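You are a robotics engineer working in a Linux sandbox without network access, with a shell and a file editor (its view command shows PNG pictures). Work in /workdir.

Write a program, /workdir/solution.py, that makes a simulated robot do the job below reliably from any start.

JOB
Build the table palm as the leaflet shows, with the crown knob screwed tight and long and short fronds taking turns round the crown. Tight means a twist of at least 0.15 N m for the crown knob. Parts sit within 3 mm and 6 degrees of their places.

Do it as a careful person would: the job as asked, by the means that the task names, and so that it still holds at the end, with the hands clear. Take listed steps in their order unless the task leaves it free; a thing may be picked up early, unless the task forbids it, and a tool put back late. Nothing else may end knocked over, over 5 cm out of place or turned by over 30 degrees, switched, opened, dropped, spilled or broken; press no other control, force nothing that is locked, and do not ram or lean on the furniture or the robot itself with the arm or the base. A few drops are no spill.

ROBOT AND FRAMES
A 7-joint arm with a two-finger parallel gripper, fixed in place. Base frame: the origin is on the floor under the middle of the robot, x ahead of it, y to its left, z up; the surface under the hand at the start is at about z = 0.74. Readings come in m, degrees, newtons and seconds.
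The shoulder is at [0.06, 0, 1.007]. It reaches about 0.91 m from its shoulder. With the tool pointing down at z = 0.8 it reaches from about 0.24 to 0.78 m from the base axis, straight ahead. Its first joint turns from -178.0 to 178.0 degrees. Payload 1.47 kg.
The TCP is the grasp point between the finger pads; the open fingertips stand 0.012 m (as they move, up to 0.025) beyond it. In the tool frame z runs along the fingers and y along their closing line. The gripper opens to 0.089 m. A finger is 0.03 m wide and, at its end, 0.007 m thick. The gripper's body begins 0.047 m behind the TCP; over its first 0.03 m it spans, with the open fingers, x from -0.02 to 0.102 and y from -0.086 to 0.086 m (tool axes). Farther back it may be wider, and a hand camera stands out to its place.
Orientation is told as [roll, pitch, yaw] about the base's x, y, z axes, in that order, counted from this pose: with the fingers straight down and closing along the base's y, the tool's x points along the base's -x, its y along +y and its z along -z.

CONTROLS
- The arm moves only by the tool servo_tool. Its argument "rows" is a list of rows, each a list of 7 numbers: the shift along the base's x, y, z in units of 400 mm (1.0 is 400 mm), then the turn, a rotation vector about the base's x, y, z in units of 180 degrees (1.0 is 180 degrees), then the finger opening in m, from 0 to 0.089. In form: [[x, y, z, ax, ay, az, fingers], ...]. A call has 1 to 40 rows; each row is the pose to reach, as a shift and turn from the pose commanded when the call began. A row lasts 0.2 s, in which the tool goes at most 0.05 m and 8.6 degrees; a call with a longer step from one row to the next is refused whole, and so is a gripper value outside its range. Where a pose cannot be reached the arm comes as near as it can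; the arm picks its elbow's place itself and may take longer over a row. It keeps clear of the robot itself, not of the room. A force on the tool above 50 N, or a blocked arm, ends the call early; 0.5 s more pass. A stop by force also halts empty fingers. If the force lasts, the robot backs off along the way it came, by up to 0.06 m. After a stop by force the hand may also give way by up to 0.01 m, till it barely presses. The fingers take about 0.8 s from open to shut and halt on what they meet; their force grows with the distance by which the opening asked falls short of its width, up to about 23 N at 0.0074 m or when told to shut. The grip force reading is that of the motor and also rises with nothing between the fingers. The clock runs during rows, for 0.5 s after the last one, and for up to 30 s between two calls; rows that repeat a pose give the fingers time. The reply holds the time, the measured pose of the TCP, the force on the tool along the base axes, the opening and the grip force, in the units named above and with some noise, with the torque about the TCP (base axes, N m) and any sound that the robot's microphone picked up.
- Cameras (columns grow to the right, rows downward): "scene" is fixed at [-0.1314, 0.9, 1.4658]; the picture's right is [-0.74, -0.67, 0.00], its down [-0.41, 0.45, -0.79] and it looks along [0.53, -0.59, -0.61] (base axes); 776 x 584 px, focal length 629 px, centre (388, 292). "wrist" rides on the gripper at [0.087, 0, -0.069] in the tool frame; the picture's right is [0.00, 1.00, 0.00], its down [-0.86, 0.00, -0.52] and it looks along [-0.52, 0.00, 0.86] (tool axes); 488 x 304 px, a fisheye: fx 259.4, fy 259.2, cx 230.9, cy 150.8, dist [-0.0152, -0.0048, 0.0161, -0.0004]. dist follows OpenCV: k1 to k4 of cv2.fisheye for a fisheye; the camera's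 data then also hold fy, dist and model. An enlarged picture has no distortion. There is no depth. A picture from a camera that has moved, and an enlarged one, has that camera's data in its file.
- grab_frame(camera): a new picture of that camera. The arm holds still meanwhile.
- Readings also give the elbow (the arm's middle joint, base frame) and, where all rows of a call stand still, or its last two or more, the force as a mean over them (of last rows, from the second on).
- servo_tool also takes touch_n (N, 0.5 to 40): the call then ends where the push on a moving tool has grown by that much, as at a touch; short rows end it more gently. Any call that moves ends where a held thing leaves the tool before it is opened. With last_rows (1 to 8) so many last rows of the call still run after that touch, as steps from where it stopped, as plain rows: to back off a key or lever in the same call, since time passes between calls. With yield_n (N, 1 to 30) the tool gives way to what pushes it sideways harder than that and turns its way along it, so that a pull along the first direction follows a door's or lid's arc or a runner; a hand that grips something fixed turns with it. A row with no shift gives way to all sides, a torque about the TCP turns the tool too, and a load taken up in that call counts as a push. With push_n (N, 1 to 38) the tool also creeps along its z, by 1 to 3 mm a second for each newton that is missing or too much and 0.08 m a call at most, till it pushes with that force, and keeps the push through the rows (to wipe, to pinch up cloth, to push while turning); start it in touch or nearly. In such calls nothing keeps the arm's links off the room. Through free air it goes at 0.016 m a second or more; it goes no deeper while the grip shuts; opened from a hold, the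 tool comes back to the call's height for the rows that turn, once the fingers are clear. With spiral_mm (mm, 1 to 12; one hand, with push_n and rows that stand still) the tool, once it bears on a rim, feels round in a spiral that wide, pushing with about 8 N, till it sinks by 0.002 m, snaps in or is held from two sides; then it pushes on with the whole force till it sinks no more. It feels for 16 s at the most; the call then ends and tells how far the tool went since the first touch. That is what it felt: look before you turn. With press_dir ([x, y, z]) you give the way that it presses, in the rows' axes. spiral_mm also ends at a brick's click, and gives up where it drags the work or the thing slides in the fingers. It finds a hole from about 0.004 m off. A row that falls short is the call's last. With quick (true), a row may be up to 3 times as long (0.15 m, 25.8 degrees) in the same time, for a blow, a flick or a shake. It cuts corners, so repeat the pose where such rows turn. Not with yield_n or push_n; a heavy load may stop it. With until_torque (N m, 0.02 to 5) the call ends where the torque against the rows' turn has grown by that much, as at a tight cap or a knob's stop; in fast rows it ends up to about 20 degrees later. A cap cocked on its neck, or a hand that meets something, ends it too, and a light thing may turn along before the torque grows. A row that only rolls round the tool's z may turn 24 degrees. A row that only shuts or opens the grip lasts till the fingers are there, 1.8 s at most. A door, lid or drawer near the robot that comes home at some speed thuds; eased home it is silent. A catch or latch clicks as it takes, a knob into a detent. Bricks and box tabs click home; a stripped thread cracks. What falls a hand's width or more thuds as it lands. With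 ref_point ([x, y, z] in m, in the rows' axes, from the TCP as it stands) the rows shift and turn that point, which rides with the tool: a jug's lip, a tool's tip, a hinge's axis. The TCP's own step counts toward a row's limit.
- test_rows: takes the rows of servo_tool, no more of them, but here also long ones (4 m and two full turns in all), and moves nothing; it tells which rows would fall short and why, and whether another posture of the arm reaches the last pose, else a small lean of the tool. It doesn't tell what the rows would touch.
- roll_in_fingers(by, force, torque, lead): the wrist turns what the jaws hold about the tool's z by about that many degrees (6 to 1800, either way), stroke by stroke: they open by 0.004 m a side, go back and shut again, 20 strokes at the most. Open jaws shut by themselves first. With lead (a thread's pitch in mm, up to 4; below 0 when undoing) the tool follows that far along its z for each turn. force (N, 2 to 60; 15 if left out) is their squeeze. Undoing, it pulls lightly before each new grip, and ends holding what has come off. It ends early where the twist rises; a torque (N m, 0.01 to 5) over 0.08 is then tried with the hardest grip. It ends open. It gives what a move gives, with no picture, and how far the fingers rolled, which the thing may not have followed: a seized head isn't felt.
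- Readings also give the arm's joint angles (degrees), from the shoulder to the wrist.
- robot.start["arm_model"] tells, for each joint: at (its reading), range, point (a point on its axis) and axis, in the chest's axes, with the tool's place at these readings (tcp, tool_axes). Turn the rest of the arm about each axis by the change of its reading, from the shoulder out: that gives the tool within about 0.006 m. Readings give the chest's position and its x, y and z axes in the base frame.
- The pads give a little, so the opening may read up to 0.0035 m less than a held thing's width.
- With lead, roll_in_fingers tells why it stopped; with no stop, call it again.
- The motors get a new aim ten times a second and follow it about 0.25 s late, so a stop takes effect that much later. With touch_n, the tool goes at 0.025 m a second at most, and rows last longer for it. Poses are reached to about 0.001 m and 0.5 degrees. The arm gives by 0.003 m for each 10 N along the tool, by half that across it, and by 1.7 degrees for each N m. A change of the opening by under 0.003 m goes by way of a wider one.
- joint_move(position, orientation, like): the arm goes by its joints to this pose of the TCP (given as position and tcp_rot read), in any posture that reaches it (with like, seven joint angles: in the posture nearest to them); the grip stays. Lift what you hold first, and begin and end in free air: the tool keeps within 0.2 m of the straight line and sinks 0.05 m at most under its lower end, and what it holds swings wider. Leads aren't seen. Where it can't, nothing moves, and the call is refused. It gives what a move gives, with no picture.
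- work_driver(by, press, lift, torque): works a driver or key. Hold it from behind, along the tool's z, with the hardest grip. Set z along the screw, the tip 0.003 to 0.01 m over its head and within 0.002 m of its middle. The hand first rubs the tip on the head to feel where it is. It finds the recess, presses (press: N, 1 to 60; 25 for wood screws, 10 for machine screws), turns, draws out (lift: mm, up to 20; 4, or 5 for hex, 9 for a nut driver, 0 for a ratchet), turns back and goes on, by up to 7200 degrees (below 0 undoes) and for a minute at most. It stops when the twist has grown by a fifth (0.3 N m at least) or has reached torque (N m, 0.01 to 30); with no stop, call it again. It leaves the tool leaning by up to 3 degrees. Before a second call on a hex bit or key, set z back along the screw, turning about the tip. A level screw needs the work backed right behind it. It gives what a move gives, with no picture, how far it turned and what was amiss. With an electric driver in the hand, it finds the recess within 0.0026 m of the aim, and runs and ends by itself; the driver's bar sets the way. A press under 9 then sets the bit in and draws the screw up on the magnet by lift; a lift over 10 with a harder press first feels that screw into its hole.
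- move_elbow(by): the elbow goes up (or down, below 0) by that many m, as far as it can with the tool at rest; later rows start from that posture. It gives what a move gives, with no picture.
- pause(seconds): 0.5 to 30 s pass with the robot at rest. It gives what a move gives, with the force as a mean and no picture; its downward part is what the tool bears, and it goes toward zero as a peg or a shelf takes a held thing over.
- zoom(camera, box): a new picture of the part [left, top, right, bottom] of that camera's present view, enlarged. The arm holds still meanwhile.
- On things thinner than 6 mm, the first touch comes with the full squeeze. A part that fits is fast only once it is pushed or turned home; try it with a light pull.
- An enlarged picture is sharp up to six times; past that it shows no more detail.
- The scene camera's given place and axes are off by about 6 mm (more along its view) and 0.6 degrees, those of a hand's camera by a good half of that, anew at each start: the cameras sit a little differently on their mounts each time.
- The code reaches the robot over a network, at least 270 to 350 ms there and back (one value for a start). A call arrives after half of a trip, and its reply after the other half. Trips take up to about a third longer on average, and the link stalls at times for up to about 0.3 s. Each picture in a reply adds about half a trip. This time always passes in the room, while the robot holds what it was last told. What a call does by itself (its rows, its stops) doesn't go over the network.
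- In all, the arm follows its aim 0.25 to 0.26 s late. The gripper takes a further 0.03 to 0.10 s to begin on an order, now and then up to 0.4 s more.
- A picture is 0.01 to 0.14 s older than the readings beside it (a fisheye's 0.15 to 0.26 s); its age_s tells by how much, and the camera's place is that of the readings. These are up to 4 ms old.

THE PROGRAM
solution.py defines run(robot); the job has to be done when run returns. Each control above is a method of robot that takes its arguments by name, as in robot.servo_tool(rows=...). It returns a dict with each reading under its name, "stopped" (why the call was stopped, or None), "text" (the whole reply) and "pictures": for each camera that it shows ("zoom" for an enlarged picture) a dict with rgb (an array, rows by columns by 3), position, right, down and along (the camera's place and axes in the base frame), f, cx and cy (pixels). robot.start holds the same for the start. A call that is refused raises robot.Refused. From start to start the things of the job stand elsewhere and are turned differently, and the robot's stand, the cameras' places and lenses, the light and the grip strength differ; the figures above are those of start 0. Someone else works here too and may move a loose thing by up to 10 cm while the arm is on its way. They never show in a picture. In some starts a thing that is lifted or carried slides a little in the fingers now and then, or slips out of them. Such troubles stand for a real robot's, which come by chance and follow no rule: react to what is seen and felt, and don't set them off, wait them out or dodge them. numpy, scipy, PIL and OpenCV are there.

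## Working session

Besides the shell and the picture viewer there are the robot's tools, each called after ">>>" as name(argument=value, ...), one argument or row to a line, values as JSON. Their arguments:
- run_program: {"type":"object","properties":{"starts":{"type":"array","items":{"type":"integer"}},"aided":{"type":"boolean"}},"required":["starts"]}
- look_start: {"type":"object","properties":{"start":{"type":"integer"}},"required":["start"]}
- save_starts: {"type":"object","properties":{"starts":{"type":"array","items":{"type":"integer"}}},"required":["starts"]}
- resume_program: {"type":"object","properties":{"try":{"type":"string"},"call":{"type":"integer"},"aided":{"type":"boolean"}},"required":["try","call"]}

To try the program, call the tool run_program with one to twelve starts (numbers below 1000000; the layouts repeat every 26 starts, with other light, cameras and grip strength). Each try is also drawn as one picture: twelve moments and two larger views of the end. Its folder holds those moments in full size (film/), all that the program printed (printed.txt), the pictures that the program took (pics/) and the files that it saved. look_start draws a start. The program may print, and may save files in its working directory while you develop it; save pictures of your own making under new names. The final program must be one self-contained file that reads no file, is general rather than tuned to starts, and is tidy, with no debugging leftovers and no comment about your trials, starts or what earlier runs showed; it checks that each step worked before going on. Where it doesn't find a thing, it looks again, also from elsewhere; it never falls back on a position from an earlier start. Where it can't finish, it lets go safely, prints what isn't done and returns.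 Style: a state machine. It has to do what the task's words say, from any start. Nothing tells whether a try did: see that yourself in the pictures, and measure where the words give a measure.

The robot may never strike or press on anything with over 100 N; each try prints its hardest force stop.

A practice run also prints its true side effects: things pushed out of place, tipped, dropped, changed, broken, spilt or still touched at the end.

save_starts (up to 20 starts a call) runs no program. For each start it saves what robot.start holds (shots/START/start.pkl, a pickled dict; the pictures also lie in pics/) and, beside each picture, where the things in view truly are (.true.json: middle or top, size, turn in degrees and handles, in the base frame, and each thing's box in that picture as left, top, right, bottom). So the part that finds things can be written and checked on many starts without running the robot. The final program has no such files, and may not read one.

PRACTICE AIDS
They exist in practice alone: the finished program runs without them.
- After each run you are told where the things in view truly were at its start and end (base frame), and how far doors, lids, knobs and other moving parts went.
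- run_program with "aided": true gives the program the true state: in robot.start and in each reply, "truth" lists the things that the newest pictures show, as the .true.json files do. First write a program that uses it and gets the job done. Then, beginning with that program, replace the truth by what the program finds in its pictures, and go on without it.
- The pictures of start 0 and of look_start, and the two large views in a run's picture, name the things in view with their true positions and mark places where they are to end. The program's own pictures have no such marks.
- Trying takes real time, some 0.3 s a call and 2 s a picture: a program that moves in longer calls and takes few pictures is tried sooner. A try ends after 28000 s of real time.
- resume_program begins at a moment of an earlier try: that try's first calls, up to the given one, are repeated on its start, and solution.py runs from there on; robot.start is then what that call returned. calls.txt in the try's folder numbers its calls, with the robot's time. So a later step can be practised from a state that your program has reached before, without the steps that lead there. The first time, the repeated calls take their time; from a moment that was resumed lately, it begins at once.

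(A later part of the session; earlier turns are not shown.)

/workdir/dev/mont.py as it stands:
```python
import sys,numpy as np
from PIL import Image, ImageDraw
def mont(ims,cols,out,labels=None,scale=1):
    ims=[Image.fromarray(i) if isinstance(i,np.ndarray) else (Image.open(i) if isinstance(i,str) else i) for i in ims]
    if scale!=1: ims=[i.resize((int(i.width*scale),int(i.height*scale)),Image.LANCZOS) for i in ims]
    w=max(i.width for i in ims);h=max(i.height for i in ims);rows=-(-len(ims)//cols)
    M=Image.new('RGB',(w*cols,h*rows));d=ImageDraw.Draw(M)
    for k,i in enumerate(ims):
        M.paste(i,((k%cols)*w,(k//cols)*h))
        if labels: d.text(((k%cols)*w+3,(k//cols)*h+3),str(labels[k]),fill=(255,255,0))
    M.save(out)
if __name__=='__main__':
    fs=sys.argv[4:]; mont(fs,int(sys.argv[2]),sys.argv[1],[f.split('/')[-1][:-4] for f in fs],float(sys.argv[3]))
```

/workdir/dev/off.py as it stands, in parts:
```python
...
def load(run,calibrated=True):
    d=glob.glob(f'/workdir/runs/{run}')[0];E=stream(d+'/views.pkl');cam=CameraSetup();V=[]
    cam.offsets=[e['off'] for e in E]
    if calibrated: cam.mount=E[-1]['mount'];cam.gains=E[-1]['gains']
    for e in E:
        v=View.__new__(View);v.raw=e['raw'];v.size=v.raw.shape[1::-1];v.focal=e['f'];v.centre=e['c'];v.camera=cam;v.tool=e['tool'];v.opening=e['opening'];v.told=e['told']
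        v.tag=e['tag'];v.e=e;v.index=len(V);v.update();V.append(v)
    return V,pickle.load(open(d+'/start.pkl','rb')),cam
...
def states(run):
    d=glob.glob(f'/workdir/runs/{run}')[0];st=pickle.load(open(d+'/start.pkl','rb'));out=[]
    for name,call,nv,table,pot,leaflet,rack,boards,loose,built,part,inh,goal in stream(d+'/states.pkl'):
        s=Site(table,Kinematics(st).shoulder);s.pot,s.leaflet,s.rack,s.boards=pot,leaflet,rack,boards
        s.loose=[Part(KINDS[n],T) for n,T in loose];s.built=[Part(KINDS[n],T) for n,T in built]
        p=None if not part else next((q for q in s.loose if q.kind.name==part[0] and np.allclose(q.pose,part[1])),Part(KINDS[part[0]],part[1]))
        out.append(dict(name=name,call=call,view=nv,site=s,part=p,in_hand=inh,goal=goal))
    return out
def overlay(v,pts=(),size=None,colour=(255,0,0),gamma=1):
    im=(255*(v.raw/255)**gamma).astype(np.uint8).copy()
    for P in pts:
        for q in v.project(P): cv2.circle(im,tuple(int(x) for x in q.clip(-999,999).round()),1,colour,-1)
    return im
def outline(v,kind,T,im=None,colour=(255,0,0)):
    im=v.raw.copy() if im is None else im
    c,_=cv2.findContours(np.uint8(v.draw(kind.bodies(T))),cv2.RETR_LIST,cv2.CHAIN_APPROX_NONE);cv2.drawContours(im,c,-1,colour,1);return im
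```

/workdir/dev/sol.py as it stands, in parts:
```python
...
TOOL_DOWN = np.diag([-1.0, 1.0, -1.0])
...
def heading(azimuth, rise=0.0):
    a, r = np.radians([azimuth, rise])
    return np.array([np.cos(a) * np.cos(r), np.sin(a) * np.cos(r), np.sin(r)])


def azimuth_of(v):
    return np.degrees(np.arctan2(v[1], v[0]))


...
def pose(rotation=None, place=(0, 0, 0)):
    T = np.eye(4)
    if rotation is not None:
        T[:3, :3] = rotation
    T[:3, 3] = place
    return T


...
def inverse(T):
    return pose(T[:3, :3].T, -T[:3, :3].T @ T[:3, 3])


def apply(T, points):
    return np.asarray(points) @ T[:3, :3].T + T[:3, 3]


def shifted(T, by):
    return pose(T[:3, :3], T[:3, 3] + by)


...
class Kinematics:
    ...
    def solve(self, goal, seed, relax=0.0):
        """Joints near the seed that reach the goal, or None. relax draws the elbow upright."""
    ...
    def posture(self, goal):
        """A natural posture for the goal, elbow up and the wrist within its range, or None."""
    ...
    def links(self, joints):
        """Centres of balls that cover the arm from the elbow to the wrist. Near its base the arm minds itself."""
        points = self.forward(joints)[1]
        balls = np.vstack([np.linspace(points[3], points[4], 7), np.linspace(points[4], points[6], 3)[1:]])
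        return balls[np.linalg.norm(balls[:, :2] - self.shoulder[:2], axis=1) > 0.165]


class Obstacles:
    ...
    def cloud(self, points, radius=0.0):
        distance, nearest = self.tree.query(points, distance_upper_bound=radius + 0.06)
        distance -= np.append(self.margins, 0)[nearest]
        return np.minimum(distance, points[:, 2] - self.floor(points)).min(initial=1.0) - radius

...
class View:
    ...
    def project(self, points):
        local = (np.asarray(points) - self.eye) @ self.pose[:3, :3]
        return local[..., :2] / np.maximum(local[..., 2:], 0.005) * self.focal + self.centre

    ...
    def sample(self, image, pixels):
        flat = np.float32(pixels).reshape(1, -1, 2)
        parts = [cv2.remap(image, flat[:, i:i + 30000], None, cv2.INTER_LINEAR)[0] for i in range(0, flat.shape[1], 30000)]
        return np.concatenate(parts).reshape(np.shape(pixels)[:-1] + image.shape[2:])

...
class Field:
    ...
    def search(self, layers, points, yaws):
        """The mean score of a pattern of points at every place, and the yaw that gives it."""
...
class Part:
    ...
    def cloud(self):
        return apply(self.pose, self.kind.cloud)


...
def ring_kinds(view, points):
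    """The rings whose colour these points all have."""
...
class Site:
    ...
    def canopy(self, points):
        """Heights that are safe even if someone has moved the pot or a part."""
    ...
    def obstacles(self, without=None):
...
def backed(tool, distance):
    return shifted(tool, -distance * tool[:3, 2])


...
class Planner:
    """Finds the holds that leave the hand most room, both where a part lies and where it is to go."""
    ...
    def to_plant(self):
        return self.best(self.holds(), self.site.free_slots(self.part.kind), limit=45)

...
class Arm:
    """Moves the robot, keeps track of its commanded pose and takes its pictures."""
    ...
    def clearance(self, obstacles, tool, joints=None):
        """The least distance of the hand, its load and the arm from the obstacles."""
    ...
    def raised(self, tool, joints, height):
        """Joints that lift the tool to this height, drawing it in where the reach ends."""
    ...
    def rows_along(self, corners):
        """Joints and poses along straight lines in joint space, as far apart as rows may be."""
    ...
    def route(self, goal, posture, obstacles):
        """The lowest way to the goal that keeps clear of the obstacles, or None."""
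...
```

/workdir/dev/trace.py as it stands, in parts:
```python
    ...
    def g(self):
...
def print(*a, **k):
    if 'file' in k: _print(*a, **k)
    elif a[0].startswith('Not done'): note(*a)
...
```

```bash
cd /workdir; grep -E "^\[(6[6-9][0-9]) " runs/014_start8/notes.txt | grep -E "refit|inhand" | cut -c1-150; sed -n 679,702p runs/014_start8/calls.log | cut -c1-175
cat >> dev/off.py <<'EOF'
import re
def calls(run):
    C={}
    for l in open(glob.glob(f'/workdir/runs/{run}')[0]+'/calls.log'):
        m=re.search(r"t ([\d.]+) (\[.*?\]) (\[.*?\]) F (\[.*?\]) M (\[.*?\]) w (\S+)",l)
        if m: C[int(l.split()[0])]=(pose(Rotation.from_euler('xyz',eval(m[3]),degrees=True).as_matrix()@TOOL_DOWN,eval(m[2])),np.array(eval(m[4])),float(m[6]),l)
    return C
class Stub:
    Refused=KeyError
    def __init__(s,st): s.start=st
def arm_at(st,v,tool=None,width=None):
    a=Arm(Stub(st));a.tool=v.tool.copy() if tool is None else tool;a.aim=a.tool.copy();a.joints=v.e['joints'].copy();a.width=v.opening if width is None else width;a.opening=a.width;return a
def state_at(S,call,name):
    return [s for s in S if s['call']<=call and s['name']==name][-1]
EOF
cat > dev/q3.py <<'EOF'
from off import *
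V,st,cam=load('014_start1');S=states('014_start1');s=state_at(S,771,'pick');site,part=s['site'],s['part']
arm=arm_at(st,V[142]);pl=Planner(arm,site,part,[]).to_plant();goal=backed(part.pose@pl.hold.grasp,0.055);ob=site.obstacles()
post=arm.joints_model.posture(goal);print('now',arm.joints,arm.tool[:3,3],'post',post,'clear',arm.clearance(ob,arm.aim),arm.clearance(ob,arm.aim,arm.joints),arm.clearance(ob,goal),arm.clearance(ob,goal,post),arm.width)
V,st,cam=load('014_start3');S=states('014_start3');s=state_at(S,689,'plant');site,part=s['site'],s['part'];C=calls('014_start3')
arm=arm_at(st,V[129],C[689][0],0.008);arm.load=apply(s['in_hand'],part.kind.cloud);g=s['goal'];tool=g@inverse(s['in_hand']);ob=site.obstacles()
pts=apply(tool,arm.outline());above=(site.canopy(pts)-pts[:,2]).max()+0.005;aside=g[:3,1]*np.sign(g[:3,1]@(site.shoulder-g[:3,3]));goal=shifted(tool,0.08*aside+above*Z)
post=arm.joints_model.posture(goal);print('above',above,'now',arm.joints,arm.tool[:3,3],'post',post,'clear',arm.clearance(ob,arm.aim),arm.clearance(ob,arm.aim,arm.joints),arm.clearance(ob,goal),post is not None and arm.clearance(ob,goal,post))
EOF
cd dev; python q3.py
```

```text
[666 v129]    refit q0.97 moved 4.6 [414.   78.7 767.2] yaw1 tilt3.9 | truth d[0.9 0.  0.9] yaw0 tilt3
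[669 v130]    refit q0.96 moved 0.7 [414.4  78.7 766.6] yaw0 tilt3.8 | truth d[ 1.3 -0.2  0.4] yaw0 tilt3
[678 v132]    refit q0.96 moved 0.7 [414.6  78.8 765.9] yaw-0 tilt4.0 | truth d[ 1.4  0.2 -0.2] yaw0 tilt3
[681 v133]    refit q0.96 moved 0.1 [414.7  78.8 765.9] yaw-0 tilt3.7 | truth d[ 1.4  0.3 -0. ] yaw0 tilt3
[691 v134]    inhand  [-3.5  0.1 -1.8] [ 0.  -0.1  0. ]  | truth d[-1.   0.1  2.3] yaw0 tilt0
679 pick servo_tool {'rows': 25} t 1210.4 [0.4135, 0.0816, 0.8601] [-1.9, -16.5, 0.2] F [0.8, -1.0, 0.2] M [-0.01, 0.05, -0.01] w 0.0243 0.1  ["joints allow a turn about the t
680 pick servo_tool {'rows': 1} t 1211.4 [0.4137, 0.0817, 0.8603] [-1.8, -16.5, 0.1] F [0.01, -0.1, 0.02] M [0.0, 0.01, -0.01] w 0.0243 0.0  ["joints allow a turn about the to
681 pick zoom {'camera': 'wrist', 'box': [118, 71, 343, 296]} t None None None F None M None w None None  
682 pick servo_tool {'rows': 1} t 1213.3 [0.4184, 0.0792, 0.8453] [-1.1, -16.6, 0.0] F [0.4, 0.2, 0.1] M [0.01, 0.04, 0.0] w 0.0243 0.0  ["joints allow a turn about the tool's
683 pick servo_tool {'rows': 8, 'touch_n': 4} t 1215.7 [0.4287, 0.0808, 0.8085] [-1.1, -16.6, 0.4] F [-1.1, 0.5, 0.0] M [-0.03, -0.01, -0.05] w 0.0244 0.4  ["joints allow a tu
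684 pick servo_tool {'rows': 2} t 1216.9 [0.4287, 0.0808, 0.8085] [-1.1, -16.6, 0.4] F [-0.8, -0.4, -0.7] M [0.01, 0.01, 0.0] w 0.0244 0.1  ["joints allow a turn about the too
685 pick servo_tool {'rows': 2} t 1218.1 [0.4295, 0.0803, 0.8082] [-1.1, -16.6, 0.4] F [-2.3, 0.3, 0.0] M [-0.03, 0.02, 0.01] w 0.0244 0.9  ["joints allow a turn about the too
686 pick servo_tool {'rows': 2} t 1219.7 [0.4299, 0.0806, 0.8077] [-1.2, -16.5, 0.4] F [-1.25, -0.42, 0.08] M [-0.03, 0.0, 0.0] w 0.0081 22.5  ["joints allow a turn about the 
687 pick servo_tool {'rows': 4} t 1221.3 [0.4296, 0.0805, 0.8329] [-1.1, -16.5, 0.3] F [0.0, -0.3, 0.0] M [-0.03, -0.03, 0.02] w 0.0081 21.8  ["joints allow a turn about the t
688 pick servo_tool {'rows': 1} t 1222.3 [0.4295, 0.0808, 0.8584] [-1.2, -16.5, 0.3] F [0.7, 0.5, 0.7] M [0.03, 0.0, 0.01] w 0.0081 22.2  ["joints allow a turn about the tool'
689 park servo_tool {'rows': 4} t 1224.4 [0.4227, 0.0781, 0.8594] [0.0, -20.1, -0.1] F [-1.1, -0.5, -0.5] M [0.01, 0.01, -0.04] w 0.0081 21.6  ["joints allow a turn about the 
690 park servo_tool {'rows': 1} t 1225.4 [0.4226, 0.078, 0.8592] [0.0, -20.1, -0.1] F [0.17, 0.17, 0.08] M [0.0, -0.02, 0.0] w 0.0081 21.9  ["joints allow a turn about the too
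691 park zoom {'camera': 'wrist', 'box': [94, 182, 368, 304]} t None None None F None M None w None None  
692 park servo_tool {'rows': 1} t 1227.0 [0.4209, 0.0776, 0.8274] [0.0, -20.1, -0.1] F [0.6, 0.2, 0.2] M [-0.02, 0.02, -0.01] w 0.0081 22.4  ["joints allow a turn about the to
693 park servo_tool {'rows': 2} t 1228.2 [0.4195, 0.0781, 0.827] [0.3, -19.9, 0.2] F [0.3, -0.5, -0.3] M [0.0, -0.07, -0.02] w 0.0081 22.0  ["joints allow a turn about the too
694 park servo_tool {'rows': 2} t 1229.4 [0.4189, 0.0772, 0.8281] [0.2, -19.9, 0.2] F [-0.2, 0.0, -0.2] M [-0.01, 0.01, 0.02] w 0.0081 21.9  ["joints allow a turn about the to
695 park servo_tool {'rows': 8, 'touch_n': 3} t 1230.8 [0.4197, 0.0768, 0.824] [0.1, -19.9, 0.2] F [-0.3, 0.1, 0.6] M [0.02, 0.01, 0.0] w 0.0081 21.9 STOP stopped in row 3: th
696 park servo_tool {'rows': 7, 'touch_n': 3} t 1232.0 [0.4198, 0.077, 0.824] [0.1, -19.9, 0.2] F [-0.1, 0.9, -0.1] M [-0.01, 0.05, 0.0] w 0.0081 21.9 STOP stopped in row 2: t
697 park servo_tool {'rows': 1} t 1233.0 [0.4197, 0.0768, 0.8277] [0.2, -19.9, 0.2] F [0.3, -0.6, -0.1] M [0.03, 0.02, 0.0] w 0.0081 22.0  ["joints allow a turn about the tool
698 park servo_tool {'rows': 1} t 1234.0 [0.4213, 0.078, 0.8282] [0.1, -19.9, -0.3] F [-0.6, 0.0, -0.2] M [-0.01, 0.01, -0.01] w 0.0081 22.1  ["joints allow a turn about the t
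699 park servo_tool {'rows': 2} t 1235.2 [0.4213, 0.078, 0.8283] [0.2, -19.9, -0.3] F [-0.4, 0.0, -0.3] M [-0.01, 0.01, -0.02] w 0.0081 22.0  ["joints allow a turn about the t
700 park servo_tool {'rows': 2} t 1236.4 [0.4213, 0.078, 0.8283] [0.2, -19.9, -0.3] F [-0.7, 0.4, -0.1] M [0.03, 0.01, -0.02] w 0.0081 21.6  ["joints allow a turn about the to
701 park servo_tool {'rows': 8, 'touch_n': 3} t 1237.8 [0.4214, 0.0782, 0.8239] [0.2, -19.9, -0.2] F [0.7, 0.7, 0.8] M [0.01, 0.05, -0.01] w 0.0081 22.2 STOP stopped in row 3:
702 park servo_tool {'rows': 7, 'touch_n': 3} t 1239.0 [0.4217, 0.0784, 0.8239] [0.2, -19.9, -0.2] F [-0.7, 0.0, 1.0] M [-0.04, -0.03, 0.0] w 0.0081 21.9 STOP stopped in row 2
now [ 20.8 -23.9   1.9 157.9 -60.5  18.5  80.6] [0.4436 0.1532 0.9323] post [ -3.8259   2.8316  -0.0104 134.1564  -1.0579  36.3495  -3.2677] clear 0.03 0.03 0.018544791266322136 0.018544791266322136 0.0161
above 0.07241260160678686 now [ -5.5  16.9   7.6 111.3  -1.7  65.2  -2.5] [0.5158 0.0145 0.8571] post [  21.0809    4.3323    0.0432   97.1498   -8.9118   73.343  -118.1321] clear 0.03 0.03 0.026265419253755033 0.026265419253755033
```

```bash
cd /workdir; cat >> dev/q3.py <<'EOF'
def why(arm,goal,ob):
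    post=arm.joints_model.posture(goal);now=arm.joints_model.solve(arm.aim,arm.joints)
    print('route',arm.route(goal,post,ob) is not None)
    for height in (0, 0.94, 1.04, 1.08, 1.13, 1.2):
        corners=[now,arm.raised(arm.aim,now,height),arm.raised(goal,post,height),post]
        if any(c is None for c in corners): print(height,'unreach',[c is None for c in corners]);continue
        path=arm.rows_along(corners);print(height,' '.join('%d/%d'%(1000*arm.clearance(ob,T),1000*ob.cloud(arm.joints_model.links(j),ob.LINK_RADIUS)) for j,T in path))
why(arm,goal,ob)
V,st,cam=load('014_start1');S=states('014_start1');s=state_at(S,771,'pick');site,part=s['site'],s['part']
arm=arm_at(st,V[142]);pl=Planner(arm,site,part,[]).to_plant();goal=backed(part.pose@pl.hold.grasp,0.055);ob=site.obstacles();why(arm,goal,ob)
EOF
cd dev; python q3.py | tail -14 | cut -c1-220; cd ..; grep -h -B0 "inhand" runs/014_start*/notes.txt | grep -v REJ | wc -l;  for s in 1 3 4 8 11; do awk '/refit/{r=$0} />> (plant|park|thread|screw)/{k=$4" "$5} /inhand/{split(r,a,"truth"); print k, $0, " BEFORE", a[2]}' runs/014_start$s/notes.txt | grep -E "frond|frond" | sed -E 's/\[[0-9]+ v[0-9]+\] +//; s/yaw-?[0-9]+//g; s/ +/ /g' ; done
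```

```text
route False
0 18/37 7/35 2/35 -1/38 -8/42 0/49 11/57 8/298 11/310 18/323 27/335 30/348 30/361 28/373 28/386 28/399 25/412 26/415
0.94 18/58 23/279 12/286 9/293 14/300 19/307 24/322 30/329 30/337 30/344 30/352 30/359 30/367 30/374 30/382 30/390 30/398 29/405 26/413 26/415
1.04 17/55 23/282 30/325 30/368 30/379 30/380 30/381 30/383 30/384 30/394 30/395 30/397 30/398 30/400 30/402 30/403 30/405 30/407 30/409 30/411 30/413 27/415 26/415
1.08 17/53 22/281 30/325 30/368 30/410 30/419 30/419 30/418 30/418 30/418 30/426 30/426 30/426 30/426 30/426 30/426 30/427 30/427 30/427 30/427 30/428 30/428 30/429 30/429 26/415
1.13 16/50 21/280 30/323 30/367 30/410 30/452 30/469 30/469 30/468 30/468 30/468 30/476 30/476 30/476 30/476 30/476 30/476 30/477 30/477 30/477 30/477 30/478 30/478 30/479 30/479 30/435 26/415
1.2 16/45 18/276 30/319 30/363 30/407 30/450 30/492 30/498 30/500 30/500 30/501 30/502 30/503 30/503 30/504 30/505 30/505 30/506 30/507 30/507 30/508 30/508 30/509 30/509 30/536 30/536 30/536 30/506 30/463 29/420 26/415
route False
0 25/250 0/56 -4/39 17/36 23/50 18/205 18/205
0.94 30/46 13/266 3/275 0/282 24/286 30/288 30/282 30/282 21/238 18/205
1.04 15/289 30/334 30/356 30/367 30/376 30/383 30/388 30/382 30/382 30/338 30/294 19/250 20/207 18/205
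1.08 12/287 30/330 30/376 30/396 30/407 30/417 30/424 30/428 30/422 30/379 30/335 30/291 17/247 18/205
1.13 9/285 30/326 30/370 30/416 30/446 30/458 30/468 30/475 30/479 30/472 30/430 30/387 30/343 30/299 20/255 22/213 18/205
1.2 6/283 24/322 30/364 30/408 30/454 30/498 30/516 30/529 30/540 30/546 30/550 30/542 30/502 30/460 30/417 30/373 30/329 30/286 14/244 18/205
130
```

```bash
cd /workdir; for s in 1 3 4 8 11; do awk '/refit/{r=$0} />> (plant|park|thread|screw|set_down|turn_over)/{k=$4" "$5} /inhand/{split(r,a,"truth"); print k, $0, " BEFORE", a[2]}' runs/014_start$s/notes.txt | grep -E "long|short|screw" | sed -E 's/\[[0-9]+ v[0-9]+\] +//; s/yaw-?[0-9]+//g; s/ +/ /g' ; done | sort | cut -c1-140 | awk 'NR<=60'
```

```text
park short inhand [ 0.1 -0.2 -0.4] [-0. -0.4 0. ] | truth d[ 0.6 -1.8 -0.9] tilt3 BEFORE d[-0.8 0.5 -0.4] tilt67
park short inhand [ 1.5 0.1 -1.5] [-0. 1.6 0. ] | truth d[-2.8 0.1 4.6] tilt6 BEFORE d[ 1.4 0.3 -0. ] tilt3
park short inhand [-1. 1.5 0.5] [-0. -0.8 -0. ] | truth d[ 0.5 3.3 -2.1] tilt4 BEFORE d[ 0. -0.8 -0.4] tilt68
park short inhand [-3.5 0.1 -1.8] [ 0. -0.1 0. ] | truth d[-1. 0.1 2.3] tilt0 BEFORE d[ 1.4 0.3 -0. ] tilt3
plant long inhand REJECTED [0. 0. 0.] [0. 0. 0.] | truth d[ 0.7 -2.8 -0.9] tilt0 BEFORE d[ 1. -0.1 0. ] tilt3
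plant long inhand REJECTED [0. 0. 0.] [0. 0. 0.] | truth d[ 2.7 0.3 -1.3] tilt1 BEFORE d[-1.3 -0.4 -0.1] tilt13
plant long inhand REJECTED [0. 0. 0.] [0. 0. 0.] | truth d[-0. 0.3 -0.8] tilt1 BEFORE d[ 0. 0.9 -0.4] tilt13
plant long inhand REJECTED [0. 0. 0.] [0. 0. 0.] | truth d[-0.6 0.3 0.6] tilt0 BEFORE d[0.5 0.1 0.3] tilt4
plant long inhand [ 0.1 -0.1 -0.8] [-0. 0. 0.] | truth d[-0.3 0.1 -0.4] tilt1 BEFORE d[-0.5 -0.1 -0.8] tilt13
plant long inhand [ 0.3 0.3 -0.7] [-0. 0. 0.] | truth d[ 1. -0. 0.1] tilt1 BEFORE d[ 0.3 -0.5 0.1] tilt3
plant long inhand [ 1. 0.7 -0.8] [-0. 0. -0.] | truth d[ 1.1 -0.6 0.8] tilt1 BEFORE d[ 0.9 -0.2 0.1] tilt9
plant long inhand [ 1.4 -0.3 0.2] [ 0. -2.6 0. ] | truth d[ 2.3 0.2 -3.8] tilt1 BEFORE d[0.2 0.3 0.1] tilt3
plant long inhand [ 1.5 -0.2 2.5] [-0. -3. -0.] | truth d[ 0.2 -0.2 -6.3] tilt1 BEFORE d[ 0.6 -0.5 -0.2] tilt3
plant long inhand [ 1.5 0.1 -3.3] [ 0. -4. -0.] | truth d[ 3.1 -0.8 -0.6] tilt0 BEFORE d[ 1.1 -0.2 0. ] tilt3
plant long inhand [ 2. 0.3 -0.1] [0. 0.2 0. ] | truth d[ 0.4 0.7 -0.6] tilt0 BEFORE d[ 0.9 -0.9 -0.2] tilt3
plant long inhand [ 3.1 -0.2 2.1] [-0. 0.6 -0. ] | truth d[ 0.2 0.7 -1.6] tilt0 BEFORE d[ 1.4 -0.4 -0.2] tilt3
plant long inhand [ 7.9 -0.3 7.6] [-0. 3.8 -0. ] | truth d[-0.6 -1.3 -5.8] tilt0 BEFORE d[ 1.2 -0.7 -0.7] tilt13
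plant long inhand [-0.4 0.1 1.2] [-0. 0.1 0. ] | truth d[-0.8 -0.8 2.6] tilt2 BEFORE d[0.8 0.2 0.7] tilt3
plant long inhand [-0.8 0.6 1.4] [ 0. -3. -0.] | truth d[-0.3 -1. -0.9] tilt3 BEFORE d[ 0.6 -0. 0.5] tilt3
plant long inhand [0.2 0.2 0.7] [-0. 0.4 -0. ] | truth d[ 0.3 0.7 -0.4] tilt1 BEFORE d[ 1.2 -0.2 0.2] tilt3
plant long inhand [1. 0. 1.9] [ 0. -1.8 0. ] | truth d[ 0.5 0.5 -4.2] tilt1 BEFORE d[ 0.7 0.4 -0.5] tilt13
plant long inhand [4.3 0.8 2.8] [ 0. -1.5 0. ] | truth d[-0. -2.3 -7.2] tilt1 BEFORE d[ 0.9 0.4 -1.1] tilt13
plant long inhand [4.4 0.7 1.5] [-0. 1.5 -0. ] | truth d[ 1.6 -0.4 -2.3] tilt1 BEFORE d[ 0.3 0. -1.4] tilt9
plant long inhand [5.3 0.9 3.4] [ 0. -0.3 0. ] | truth d[-0.3 -1. -4.6] tilt1 BEFORE d[-0.3 -0.3 -0.2] tilt13
plant short inhand [ 0.8 1. -0.3] [ 0. -1.5 0. ] | truth d[ 0.1 0.9 -0.4] tilt1 BEFORE d[ 1.2 -0.2 0.3] tilt5
plant short inhand [ 3.6 1.1 -1.7] [ 0. -0.6 -0. ] | truth d[-0.7 -1. 0.9] tilt1 BEFORE d[ 2. -0.8 -0.1] tilt4
plant short inhand [-0.9 0.6 1.3] [-0. 3.9 0. ] | truth d[-1.2 -0.2 1.6] tilt1 BEFORE d[ 0.8 -0.7 0.4] tilt5
plant short inhand [0.8 0.3 0.7] [ 0. -0.8 0. ] | truth d[-0.3 -0.1 -1.3] tilt1 BEFORE d[ 1.2 -0.3 0.6] tilt4
plant short inhand [4.2 1.1 1. ] [ 0. 1.6 -0. ] | truth d[ 0.2 -0.7 2.4] tilt3 BEFORE d[ 1.2 -0.4 -0.2] tilt6
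screw crown inhand REJECTED [0. 0. 0.] [0. 0. 0.] BEFORE 
screw crown inhand REJECTED [0. 0. 0.] [0. 0. 0.] BEFORE 
screw crown inhand REJECTED [0. 0. 0.] [0. 0. 0.] BEFORE 
screw crown inhand REJECTED [0. 0. 0.] [0. 0. 0.] BEFORE 
screw crown inhand REJECTED [0. 0. 0.] [0. 0. 0.] BEFORE 
screw crown inhand [ 1.8 -0.2 -1.4] [ 0. -2.8 -0. ] BEFORE 
```

```bash
cd /workdir; for s in 1 3 4 8 11; do awk -v s=$s '/refit/{r=$0} />> (plant|park|thread|screw|set_down|turn_over)/{k=$4" "$5" "$6} /inhand/{print s, k, $0}' runs/014_start$s/notes.txt | grep -E "thread" | sed -E 's/\[[0-9]+ v[0-9]+\] +//; s/yaw-?[0-9]+//g; s/ +/ /g; s/thread //; s/inhand//' ; done | cut -c1-110; grep -h " pot " runs/014_start*/notes.txt | awk '{$1="";$2="";print}' | sort | uniq -c | awk '{gsub(/[\[\]]/,""); if ($3=="None" || $3*$3+$4*$4>2) print}' | tr '\n' ';'
```

```text
1 trunk foot  [ 0.5 0.4 -0.4] [ 0. -0.1 0. ] | truth d[-0.2 0.4 0.7] tilt0
1 trunk section  [ 0.3 0.4 -0.1] [-0. 0.2 0. ] | truth d[ 0.1 -0.3 0.3] tilt0
1 trunk section  [-0. 0.8 -0.1] [0. 0.3 0. ] | truth d[-1.1 -0. -0.2] tilt0
1 trunk section  [ 0.5 0.4 -0.4] [ 0. -0.2 -0. ] | truth d[ 0.4 -0.2 0.9] tilt1
1 trunk section  [ 0.5 0.2 -0.5] [ 0. -0.3 -0. ] | truth d[ 0.6 -0.8 1.3] tilt0
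1 coconut ring  [-0.6 0.2 -0.6] [-0. 0.3 -0. ] | truth d[-0.6 -0.8 -0.5] tilt1
1 crown t  [ 0.3 0.2 -0.5] [-0. 0.2 -0. ] | truth d[-0.1 -0.6 0.3] tilt0
3 trunk foot  [ 0.4 0.3 -0.2] [-0. 0.4 0. ] | truth d[-0.3 -0.2 0.1] tilt1
3 trunk section  [ 0. 0.4 -0.1] [-0. 0.2 -0. ] | truth d[-0.4 -0.3 0.3] tilt0
3 trunk section  [0.3 0.2 0.3] [ 0. 0.1 -0. ] | truth d[ 0.9 -0.3 0.2] tilt0
3 trunk section  [ 0.2 0.4 -0.3] [ 0. -0.1 0. ] | truth d[-0.1 -0.4 0.8] tilt0
3 trunk section  [ 0.3 0.3 -0.7] [-0. 0.2 -0. ] | truth d[0.2 0.4 0.5] tilt1
3 coconut ring  [-0.1 0.6 0.3] [-0. 0.3 -0. ] | truth d[ 0.3 -0.2 -0.6] tilt1
3 crown t  [-0.2 0.4 -0.7] [ 0. -0.1 0. ] | truth d[-0.1 -0.5 -0.8] tilt0
4 trunk foot  [-0. 0.1 0.5] [ 0. 0.5 -0. ] | truth d[ 0.3 0.3 -0.9] tilt0
4 trunk section  [0.4 0. 0.7] [0. 0.3 0. ] | truth d[ 1.1 0.6 -0.5] tilt0
4 trunk section  [0.2 0.3 0.4] [-0. 0.3 -0. ] | truth d[ 0.6 -0.5 -0.7] tilt0
4 trunk section  [ 0.6 0.2 -0.4] [ 0. -0.3 0. ] | truth d[0.4 1.1 0.5] tilt0
4 trunk section  [ 0.7 0.1 -0.3] [-0. -0.1 0. ] | truth d[0.1 1. 0.6] tilt0
4 coconut ring  [-0.2 0.2 0.3] [0. 0.5 0. ] | truth d[ 0.2 -0.4 -0.4] tilt0
4 crown t  [-1.4 -1.2 -1.7] [-0. -0.2 -0. ] | truth d[-1.3 -1.3 7.1] tilt0
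8 trunk foot  [-0.3 -0.3 1. ] [-0. 0.5 -0. ] | truth d[-0.1 0.2 -0.3] tilt0
8 trunk section  [ 0.4 0.2 -0.2] [-0. 0.4 -0. ] | truth d[ 0.1 0.9 -0.1] tilt1
8 trunk section  [-0. -0. -0.2] [0. 0.3 0. ] | truth d[-0.2 0.2 -0.2] tilt0
8 trunk section  [ 0.4 -0.1 0.2] [ 0. -0.1 -0. ] | truth d[0.7 0.6 0.1] tilt0
8 trunk section  [ 0. 0.1 -0.1] [-0. -0.1 -0. ] | truth d[0.6 0.4 0.1] tilt1
8 coconut ring  [-0.3 -0.1 -0.1] [ 0. 0.4 -0. ] | truth d[-0.5 0.4 -0.7] tilt0
8 crown t  [ 0.3 -0.2 0.6] [-0. -0.3 -0. ] | truth d[-0.3 1.1 -0.4] tilt1
11 trunk foot  [ 0. 0.7 -0.1] [-0. 0.2 -0. ] | truth d[ 1.3 -0.7 -0.4] tilt0
11 trunk section  [0.4 0.6 0.5] [-0. 0.3 0. ] | truth d[ 0.8 -0.2 -0.9] tilt0
11 trunk section  [ 0.8 0.2 -0.4] [ 0. -0.6 0. ] | truth d[ 0.9 0.8 -0.2] tilt0
11 trunk section  [0.9 0.4 0.4] [-0. -0. -0.] | truth d[ 1. -0.6 -0.4] tilt0
11 trunk section  [0.1 0.2 0.2] [ 0. 0.2 -0. ] | truth d[ 0.7 -0.1 0.1] tilt1
11 coconut ring  [ 0.8 0.6 -0.2] [-0. -0.1 -0. ] | truth d[ 0.7 0.9 -0.3] tilt0
11 crown t  [0.6 0.3 0.5] [-0. -0. 0.] | truth d[ 0.4 0.6 -1. ] tilt0
      1   pot None;      1   pot  0.5 -1.6 0. ;      1   pot  1.8 -3.1 0. ;      1   pot  1.9 -1.2 0. ;      1   pot  1.9 -2.3 0. ;      1   pot  2.6 -1.7 0. ;      1   pot  2.7 -3.5 0. ;      1   pot -0. -4.3 0. ;      1   pot -0.1 -1.7 0. ;      1   pot -1.4 -1.6 0. ;      1   pot -1.6 0.6 0. ;      1   pot -1.7 -4.1 0. ;      1   pot -1.9 -3. 0. ;      1   pot -2.1 -1.4 0. ;      1   pot -2.2 2.6 0. ;
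```

```bash
cd /workdir; awk '/>> screw/{f=1} />> measure/{f=0} f' runs/014_start1/notes.txt | grep -vE "map|>>" | cut -c1-130 | head -26; grep -h -A2 ">> screw" runs/014_start*/notes.txt | grep pot; grep -h "press" runs/014_start{3,4,8,11}/notes.txt | grep -E " 95[5-9]\.[0-9]\] off .* [3-9]\.[0-9]\] F" | head -5;  grep -h knobfit runs/014_start*/notes.txt | cut -c1-100 | head -20; grep -h roll_in runs/014_start*/calls.log | sed -E 's/.* t ([0-9.]+) (\[[^]]*\]).* M (\[[^]]*\]).*STOP/\1 \2 \3/' | cut -c1-150
```

```text
[393 v92]    pot [0.2 0.4 0. ]
[395 v93]    inhand REJECTED [0. 0. 0.] [0. 0. 0.] 
[398 v93]    press 3 True part at [639.2 136.6 959.4] off [ 0.3 -0.1  7.1] F [ 0.8 -0.5 -0.1]
[401 v93]    press 3 True part at [641.1 136.4 965.6] off [ 0.5 -0.4 13.3] F [-0.7 -0.1  0. ]
[406 v93]    press 3 True part at [640.3 138.4 965.6] off [ 0.4 -0.3 13.3] F [-0.6  0.   0.7]
[411 v93]    press 3 True part at [637.8 138.4 965.7] off [-0.   0.1 13.4] F [0.6 0.  0.4]
[414 v93]    press 3 True part at [637.5 137.  965.6] off [ 0.9  0.2 13.3] F [-0.9 -0.4  0.1]
[420 v93]    press 3 True part at [638.2 135.2 965.6] off [ 0.2  0.  13.3] F [ 0.   0.6 -0.3]
[423 v93]    press 3 True part at [639.6 134.5 965.4] off [-0.1 -0.5 13.1] F [ 0.  -0.1  0.3]
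[429 v93]    press 3 True part at [642.5 137.6 965.4] off [-0.2  0.9 13.1] F [-0.6 -0.3  0.2]
[433 v93]    press 3 True part at [641.9 139.6 965.5] off [ 0.2 -0.  13.2] F [-0.2  0.6  0. ]
[438 v93]    press 3 True part at [638.5 140.8 965.4] off [-0.2 -0.  13.1] F [-0.2 -0.5  0.8]
[441 v93]    press 3 True part at [636.6 140.  965.5] off [ 0.5  0.4 13.2] F [-0.6 -0.5  0.8]
[446 v93]    press 3 True part at [634.8 136.3 965.6] off [-0.1 -0.5 13.3] F [-0.3 -0.6 -0.1]
[450 v93]    press 3 True part at [636.4 134.5 965.4] off [ 0.5  0.7 13.1] F [-0.3  0.   0.8]
[455 v93]    press 3 True part at [639.4 132.9 965.5] off [ 0.5  0.1 13.2] F [-0.1  0.4  0.1]
[459 v93]    press 3 True part at [641.7 134.3 965.5] off [-0.1  0.3 13.2] F [0.4 1.  0.1]
[461 v93] !! screw Lost the crown knob does not go in
[509 v104]    pot [ 2.7 -3.5  0. ]
[517 v106]    refit q0.96 moved 1.7 [381.8 304.8 742.6] yaw0 tilt0.0
[517 v106]    plan screw cost 4.0 tilt 0/0 tip [-0. -0.  8.] x [-0. -1.  0.] goal [638.7 136.5 962.3] yaw0 tilt0.0
[520 v107]    refit q0.96 moved 0.1 [381.7 304.7 742.4] yaw0 tilt0.0
[527 v107]    width 0.0261
[530 v108]    pot [0.4 0.2 0. ]
[532 v109]    inhand REJECTED [0. 0. 0.] [0. 0. 0.] 
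[537 v109]    press 3 True part at [639.3 137.2 958.4] off [0.3 0.6 6.1] F [ 0.4 -0.4  0.4]
[393 v92]    pot [0.2 0.4 0. ]
[530 v108]    pot [0.4 0.2 0. ]
[399 v79]    pot [-0.   0.4  0. ]
[441 v91]    pot [-0.2  0.3  0. ]
[406 v93]    pot [-0.1  0.2  0. ]
[391 v91]    pot [0.1 0.1 0. ]
[448 v92]    press 3 True part at [635.7 201.2 957.8] off [-0.3 -0.1  5.6] F [2.6 1.3 0.7]
[413 v94]    press 3 True part at [515.8  33.2 957.6] off [-0.7  0.3  5.7] F [-0.8 -0.1  0.1]
[547 v110]    knobfit [0.1 0.4 1. ] 0.88 1.0 
[748 v138]    knobfit [0.3 1.4 0. ] 0.87 0.6 
[414 v81]    knobfit [-1.5 -1.1  1.7] 0.87 1.0 
[552 v107]    knobfit [ 0.2 -0.6  0. ] 0.76 0.08 
[803 v155]    knobfit [ -4.4 -16.3   0. ] 0.01 0.25 
[458 v93]    knobfit [-1.3  0.7  0.1] 0.89 1.0 
[761 v141]    knobfit [2.1 0.6 0. ] 0.39 0.23 
[1022 v191]    knobfit [1.6 0.6 0. ] 0.4 0.06 
[421 v95]    knobfit [-0.6  0.9  1.1] 0.88 1.0 
[616 v132]    knobfit [0.  0.9 0. ] 0.89 0.64 
[406 v93]    knobfit [-1.4 -0.2  0.7] 0.88 1.0 
[556 v117]    knobfit [-2.6  0.6  0. ] 0.89 0.29 
538 tighten roll_in_fingers {'by': 900, 'force': 20, 'torque': 0.25, 'lead': 1} t 932.1 [0.6394, 0.1372, 0.9882] [0.2, 0.7, 89.3] F [-0.13, 0.01, -0.0
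539 tighten roll_in_fingers {'by': 900, 'force': 20, 'torque': 0.25, 'lead': 1} t 992.4 [0.6396, 0.1373, 0.985] [0.9, 1.0, 88.9] F [0.01, 0.1, -0.11] 
1028.3 [0.6397, 0.1369, 0.9846] [-0.02, 0.01, -0.01] the twist at the wrist rose to the torque asked for ['fingers rolled: 377.0', 'strokes: 4', 'stop
407 tighten roll_in_fingers {'by': 900, 'force': 20, 'torque': 0.25, 'lead': 1} t 676.0 [0.4539, 0.0948, 0.9873] [0.6, 0.5, 179.2] F [0.06, 0.07, 0.08
408 tighten roll_in_fingers {'by': 900, 'force': 20, 'torque': 0.25, 'lead': 1} t 736.5 [0.4531, 0.095, 0.9847] [1.2, 0.6, 179.3] F [-0.06, -0.03, 0.0
772.4 [0.4527, 0.0933, 0.9842] [0.0, 0.0, 0.0] the twist at the wrist rose to the torque asked for ['fingers rolled: 374.0', 'strokes: 5', 'stopped: t
449 tighten roll_in_fingers {'by': 900, 'force': 20, 'torque': 0.25, 'lead': 1} t 797.1 [0.6365, 0.201, 0.988] [0.4, 0.1, 60.3] F [0.04, 0.07, -0.08] 
450 tighten roll_in_fingers {'by': 900, 'force': 20, 'torque': 0.25, 'lead': 1} t 856.2 [0.636, 0.2011, 0.9862] [0.0, -0.5, 59.0] F [0.16, 0.06, 0.07]
899.7 [0.6355, 0.2005, 0.9851] [0.0, -0.03, 0.02] the twist at the wrist rose to the torque asked for ['fingers rolled: 384.0', 'strokes: 5', 'stopped
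414 tighten roll_in_fingers {'by': 900, 'force': 20, 'torque': 0.25, 'lead': 1} t 761.4 [0.5156, 0.0332, 0.9877] [-0.9, -1.0, 89.7] F [0.12, 0.26, -0.
415 tighten roll_in_fingers {'by': 900, 'force': 20, 'torque': 0.25, 'lead': 1} t 822.2 [0.5155, 0.0329, 0.9845] [-1.0, -1.0, 89.8] F [0.07, -0.13, -0
867.1 [0.5153, 0.0324, 0.9831] [-0.01, -0.01, -0.02] the twist at the wrist rose to the torque asked for ['fingers rolled: 392.0', 'strokes: 5', 'stop
399 tighten roll_in_fingers {'by': 900, 'force': 20, 'torque': 0.25, 'lead': 1} t 705.0 [0.5158, 0.2366, 0.9856] [0.8, 2.7, -167.4] F [-0.35, 0.3, 0.0
400 tighten roll_in_fingers {'by': 900, 'force': 20, 'torque': 0.25, 'lead': 1} t 766.1 [0.5154, 0.2365, 0.9818] [1.2, 2.8, -168.1] F [0.09, -0.2, -0.
802.5 [0.5165, 0.2361, 0.979] [-0.02, 0.01, -0.01] the twist at the wrist rose to the torque asked for ['fingers rolled: 396.0', 'strokes: 5', 'stoppe
```

```bash
cd /workdir; cat > dev/q4.py <<'EOF'
from off import *
ims=[];lab=[]
for run in ('014_start1','014_start8'):
    V,st,cam=load(run);S=states(run)
    cs=[(s,n) for s,n in zip(S,S[1:]) if s['name']=='check_trunk']
    for s,n in [cs[0],cs[4],cs[5]]:
        p=s['site'].built[-1];v=V[s['view']];top=apply(p.pose,p.kind.height*Z)
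        arc=np.array([heading(azimuth_of(top-v.eye)+t) for t in range(-50,51,5)])
        print(run,p.kind.name,n['name'],ring_kinds(v,top+0.012*arc) and ring_kinds(v,top+0.012*arc)[0].name,[k.name for k in ring_kinds(v,top+(p.kind.width/2+0.007)*arc)],[round(float(v.sample(c,v.project(top+0.012*arc)).mean()),2) for c in v.tint])
        ims.append(cv2.resize(overlay(v,[top+0.012*arc,top+(p.kind.width/2+0.007)*arc]),(380,380)));lab.append(p.kind.name)
mont(ims,3,'/tmp/a.png',lab)
EOF
cd dev; python q4.py
```

```text
014_start1 trunk foot choose [] [] [-0.15, 0.21]
014_start1 trunk section recover [] [] [-0.19, 0.26]
014_start1 coconut ring recover [] ['trunk foot', 'trunk section'] [-0.15, 0.43]
014_start8 trunk foot choose trunk foot [] [-0.14, 0.2]
014_start8 trunk section recover [] [] [-0.12, 0.19]
014_start8 coconut ring recover [] ['trunk foot', 'trunk section'] [-0.15, 0.43]
```

View /tmp/a.png

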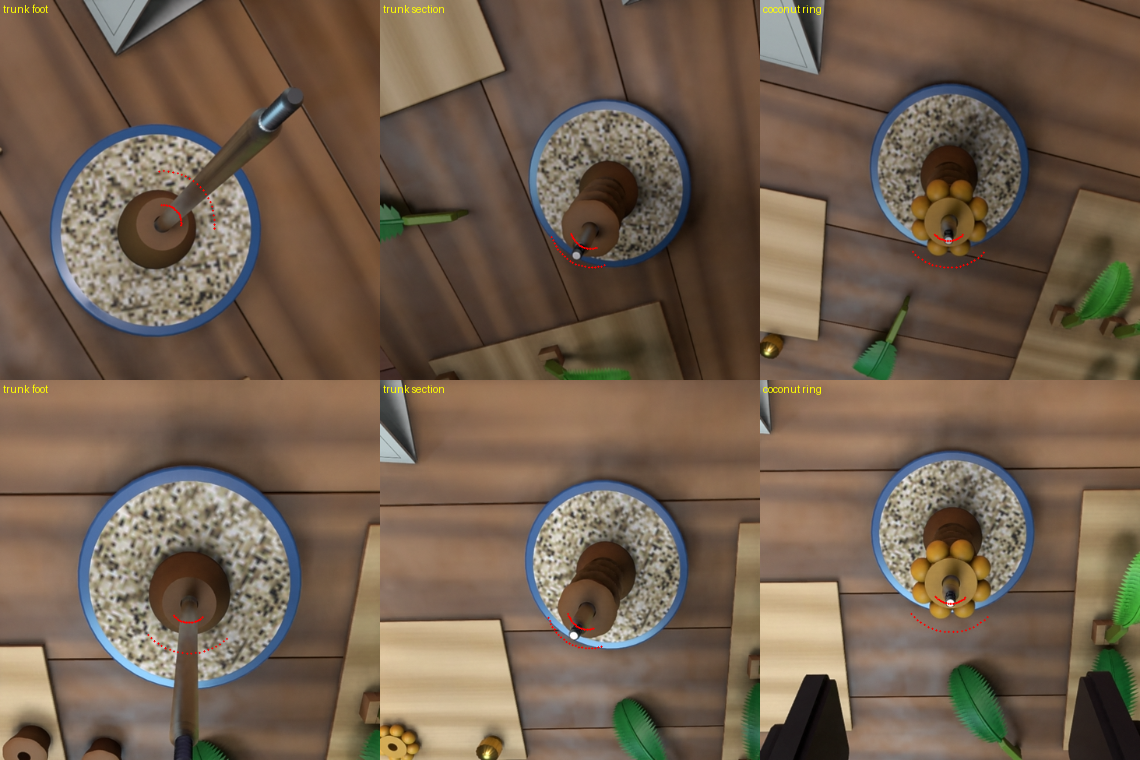

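```bash
cd /workdir; awk '/^\[62[0-9] /{f=1} f' runs/014_start4/notes.txt | grep -vE ">> (choose|recover|inspect|pick)|width|map " | sed -E 's/ +/ /g; s/\| truth//' | cut -c1-150 | head -48
```

```text
[624 v133] press 3 True part at [512.9 12.8 958.8] off [-0.3 -0.2 14.9] F [-1.2 -0.6 0.8]
[625 v133] press 10 True part at [513.3 12.6 958.8] off [ 0.3 -0.4 14.8] F [0.1 0. 1.4]
[628 v133] >> check_frond long frond t 1220.2
[634 v135] crownfit (array([ 0.3, -0.1, 0. ]), np.float64(-0.2), '  d[ 0.5 0.1 -0.1] yaw-143 tilt0', 'my yaw', np.float64(-8.5))
[634 v135] planted q0.12 [14.4 -7.4 10.2] [-12.3 26.9 12.1]  d[-92.6 -68. 2.3] yaw-8 tilt3
[634 v135] !! check_frond Lost the long frond is not seen in its place
[634 v135] >> survey long frond t 1228.6
[668 v146] pot [0. 1. 0.]
[668 v146] >> map_table long frond t 1276.0
[668 v146] >> measure_crown long frond t 1276.0
[677 v149] crownfit (array([0.1, 0. , 0. ]), np.float64(0.1), '  d[ 0.6 0.1 -0.1] yaw-143 tilt0', 'my yaw', np.float64(-8.4))
[677 v149] crown [516.6 33.1 927.9] yaw-8 tilt0.0  d[ 0.6 0.1 -0.1] yaw-143 tilt0
[683 v151] refit q0.95 moved 1.5 [ 639.7 -157.7 760.2] yaw120 tilt160.2  d[ 0.2 0.6 -0.4] yaw120 tilt160
[683 v151] plan set_down cost 5.0 tilt 11/11 tip [ 9. 0. 17.] x [-1. 0. -0.2] goal [364. 258.5 769.4] yaw75 tilt160.2
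[686 v152] refit q0.94 moved 0.0 [ 639.7 -157.7 760.1] yaw120 tilt160.2  d[ 0.2 0.5 -0.5] yaw120 tilt160
[693 v152] >> set_down long frond t 1340.0
[705 v154] refit q0.93 moved 1.9 [364.6 260.4 767.9] yaw75 tilt160.0  d[ 0.2 1.1 -0.4] yaw75 tilt160
[705 v154] plan set_down cost 4.0 tilt 7/7 tip [ 8. 0. 17.] x [0.9 0. 0.3] goal [336. 273.8 769. ] yaw45 tilt160.0
[708 v155] refit q0.93 moved 0.5 [364.6 260.5 767.3] yaw75 tilt160.1  d[ 0. 1.2 -0.9] yaw75 tilt160
[715 v155] >> set_down long frond t 1385.0
[727 v157] refit q0.94 moved 0.9 [337.4 273.9 767.3] yaw45 tilt160.1  d[ 1.7 0.5 -1.2] yaw45 tilt160
[727 v157] plan set_down cost 3.8 tilt 7/7 tip [ 8. 0. 17.] x [0.9 0. 0.3] goal [336. 273.7 769.3] yaw45 tilt160.1
[730 v158] refit q0.94 moved 0.4 [337.3 273.7 767. ] yaw45 tilt160.3  d[ 1.5 0.4 -1.6] yaw45 tilt160
[737 v158] >> set_down long frond t 1422.6
[749 v160] refit q0.94 moved 0.5 [336.9 273.3 767.6] yaw45 tilt160.2  d[ 1.3 0.9 -1. ] yaw45 tilt160
[749 v160] plan set_down cost 7.0 tilt 11/11 tip [ 9. 0. 17.] x [-1. 0. -0.2] goal [364. 258.5 769.3] yaw75 tilt160.2
[752 v161] refit q0.93 moved 0.3 [336.8 273.5 767.7] yaw45 tilt160.3  d[ 1.2 1. -1. ] yaw45 tilt160
[759 v161] >> set_down long frond t 1464.9
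[771 v163] refit q0.93 moved 0.6 [364.7 258.6 767.6] yaw75 tilt160.2  d[ 0.9 0.4 -0.8] yaw75 tilt160
[771 v163] plan set_down cost 5.7 tilt 7/7 tip [ 8. 0. 17.] x [-0.9 -0. -0.3] goal [363.9 258.6 769.2] yaw75 tilt160.2
[774 v164] refit q0.93 moved 0.1 [364.7 258.7 767.7] yaw75 tilt160.4  d[ 0.8 0.5 -1. ] yaw75 tilt160
[781 v164] >> set_down long frond t 1503.6
[793 v166] refit q0.93 moved 0.5 [364.4 259.5 767.3] yaw75 tilt160.1  d[ 0.5 0.3 -1.1] yaw76 tilt160
[793 v166] plan set_down cost 14.0 tilt 7/7 tip [ 8. 0. 17.] x [0.9 0. 0.3] goal [336. 273.8 769.1] yaw45 tilt160.1
[796 v167] refit q0.94 moved 0.2 [364.5 259.5 767.1] yaw75 tilt160.2  d[ 0.4 0.3 -1.4] yaw76 tilt160
[803 v167] >> set_down long frond t 1543.9
[815 v169] refit q0.94 moved 1.2 [337.5 273.9 767.5] yaw45 tilt160.2  d[ 0.8 0.5 -1.1] yaw45 tilt160
[815 v169] plan set_down cost 13.8 tilt 8/8 tip [ 8. 0. 17.] x [0.9 0. 0.3] goal [336. 273.7 769.3] yaw45 tilt160.2
[818 v170] refit q0.94 moved 0.5 [337.4 273.6 767.1] yaw45 tilt160.4  d[ 0.6 0.4 -1.6] yaw45 tilt160
[825 v170] >> set_down long frond t 1582.0
[837 v172] refit q0.94 moved 1.1 [336.8 272.9 767.5] yaw45 tilt160.2  d[ 1.1 0.5 -1.1] yaw45 tilt160
[837 v172] plan set_down cost 17.0 tilt 11/11 tip [ 9. 0. 17.] x [-1. 0. -0.2] goal [364. 258.5 769.3] yaw75 tilt160.2
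[840 v173] refit q0.94 moved 0.1 [336.7 273. 767.6] yaw45 tilt160.3  d[ 1.1 0.5 -1.1] yaw45 tilt160
[847 v173] >> set_down long frond t 1624.2
[859 v175] refit q0.93 moved 0.8 [365. 257.4 767.1] yaw75 tilt159.9  d[ 0.6 1.1 -1.1] yaw75 tilt160
[859 v175] plan set_down cost 15.8 tilt 7/7 tip [ 8. 0. 17.] x [-0.9 -0. -0.3] goal [364. 258.6 768.9] yaw75 tilt159.9
[862 v176] refit q0.93 moved 0.1 [364.9 257.5 767.1] yaw75 tilt160.2  d[ 0.4 1.2 -1.4] yaw75 tilt160
[867 v176] >> set_down long frond t 1662.2
```

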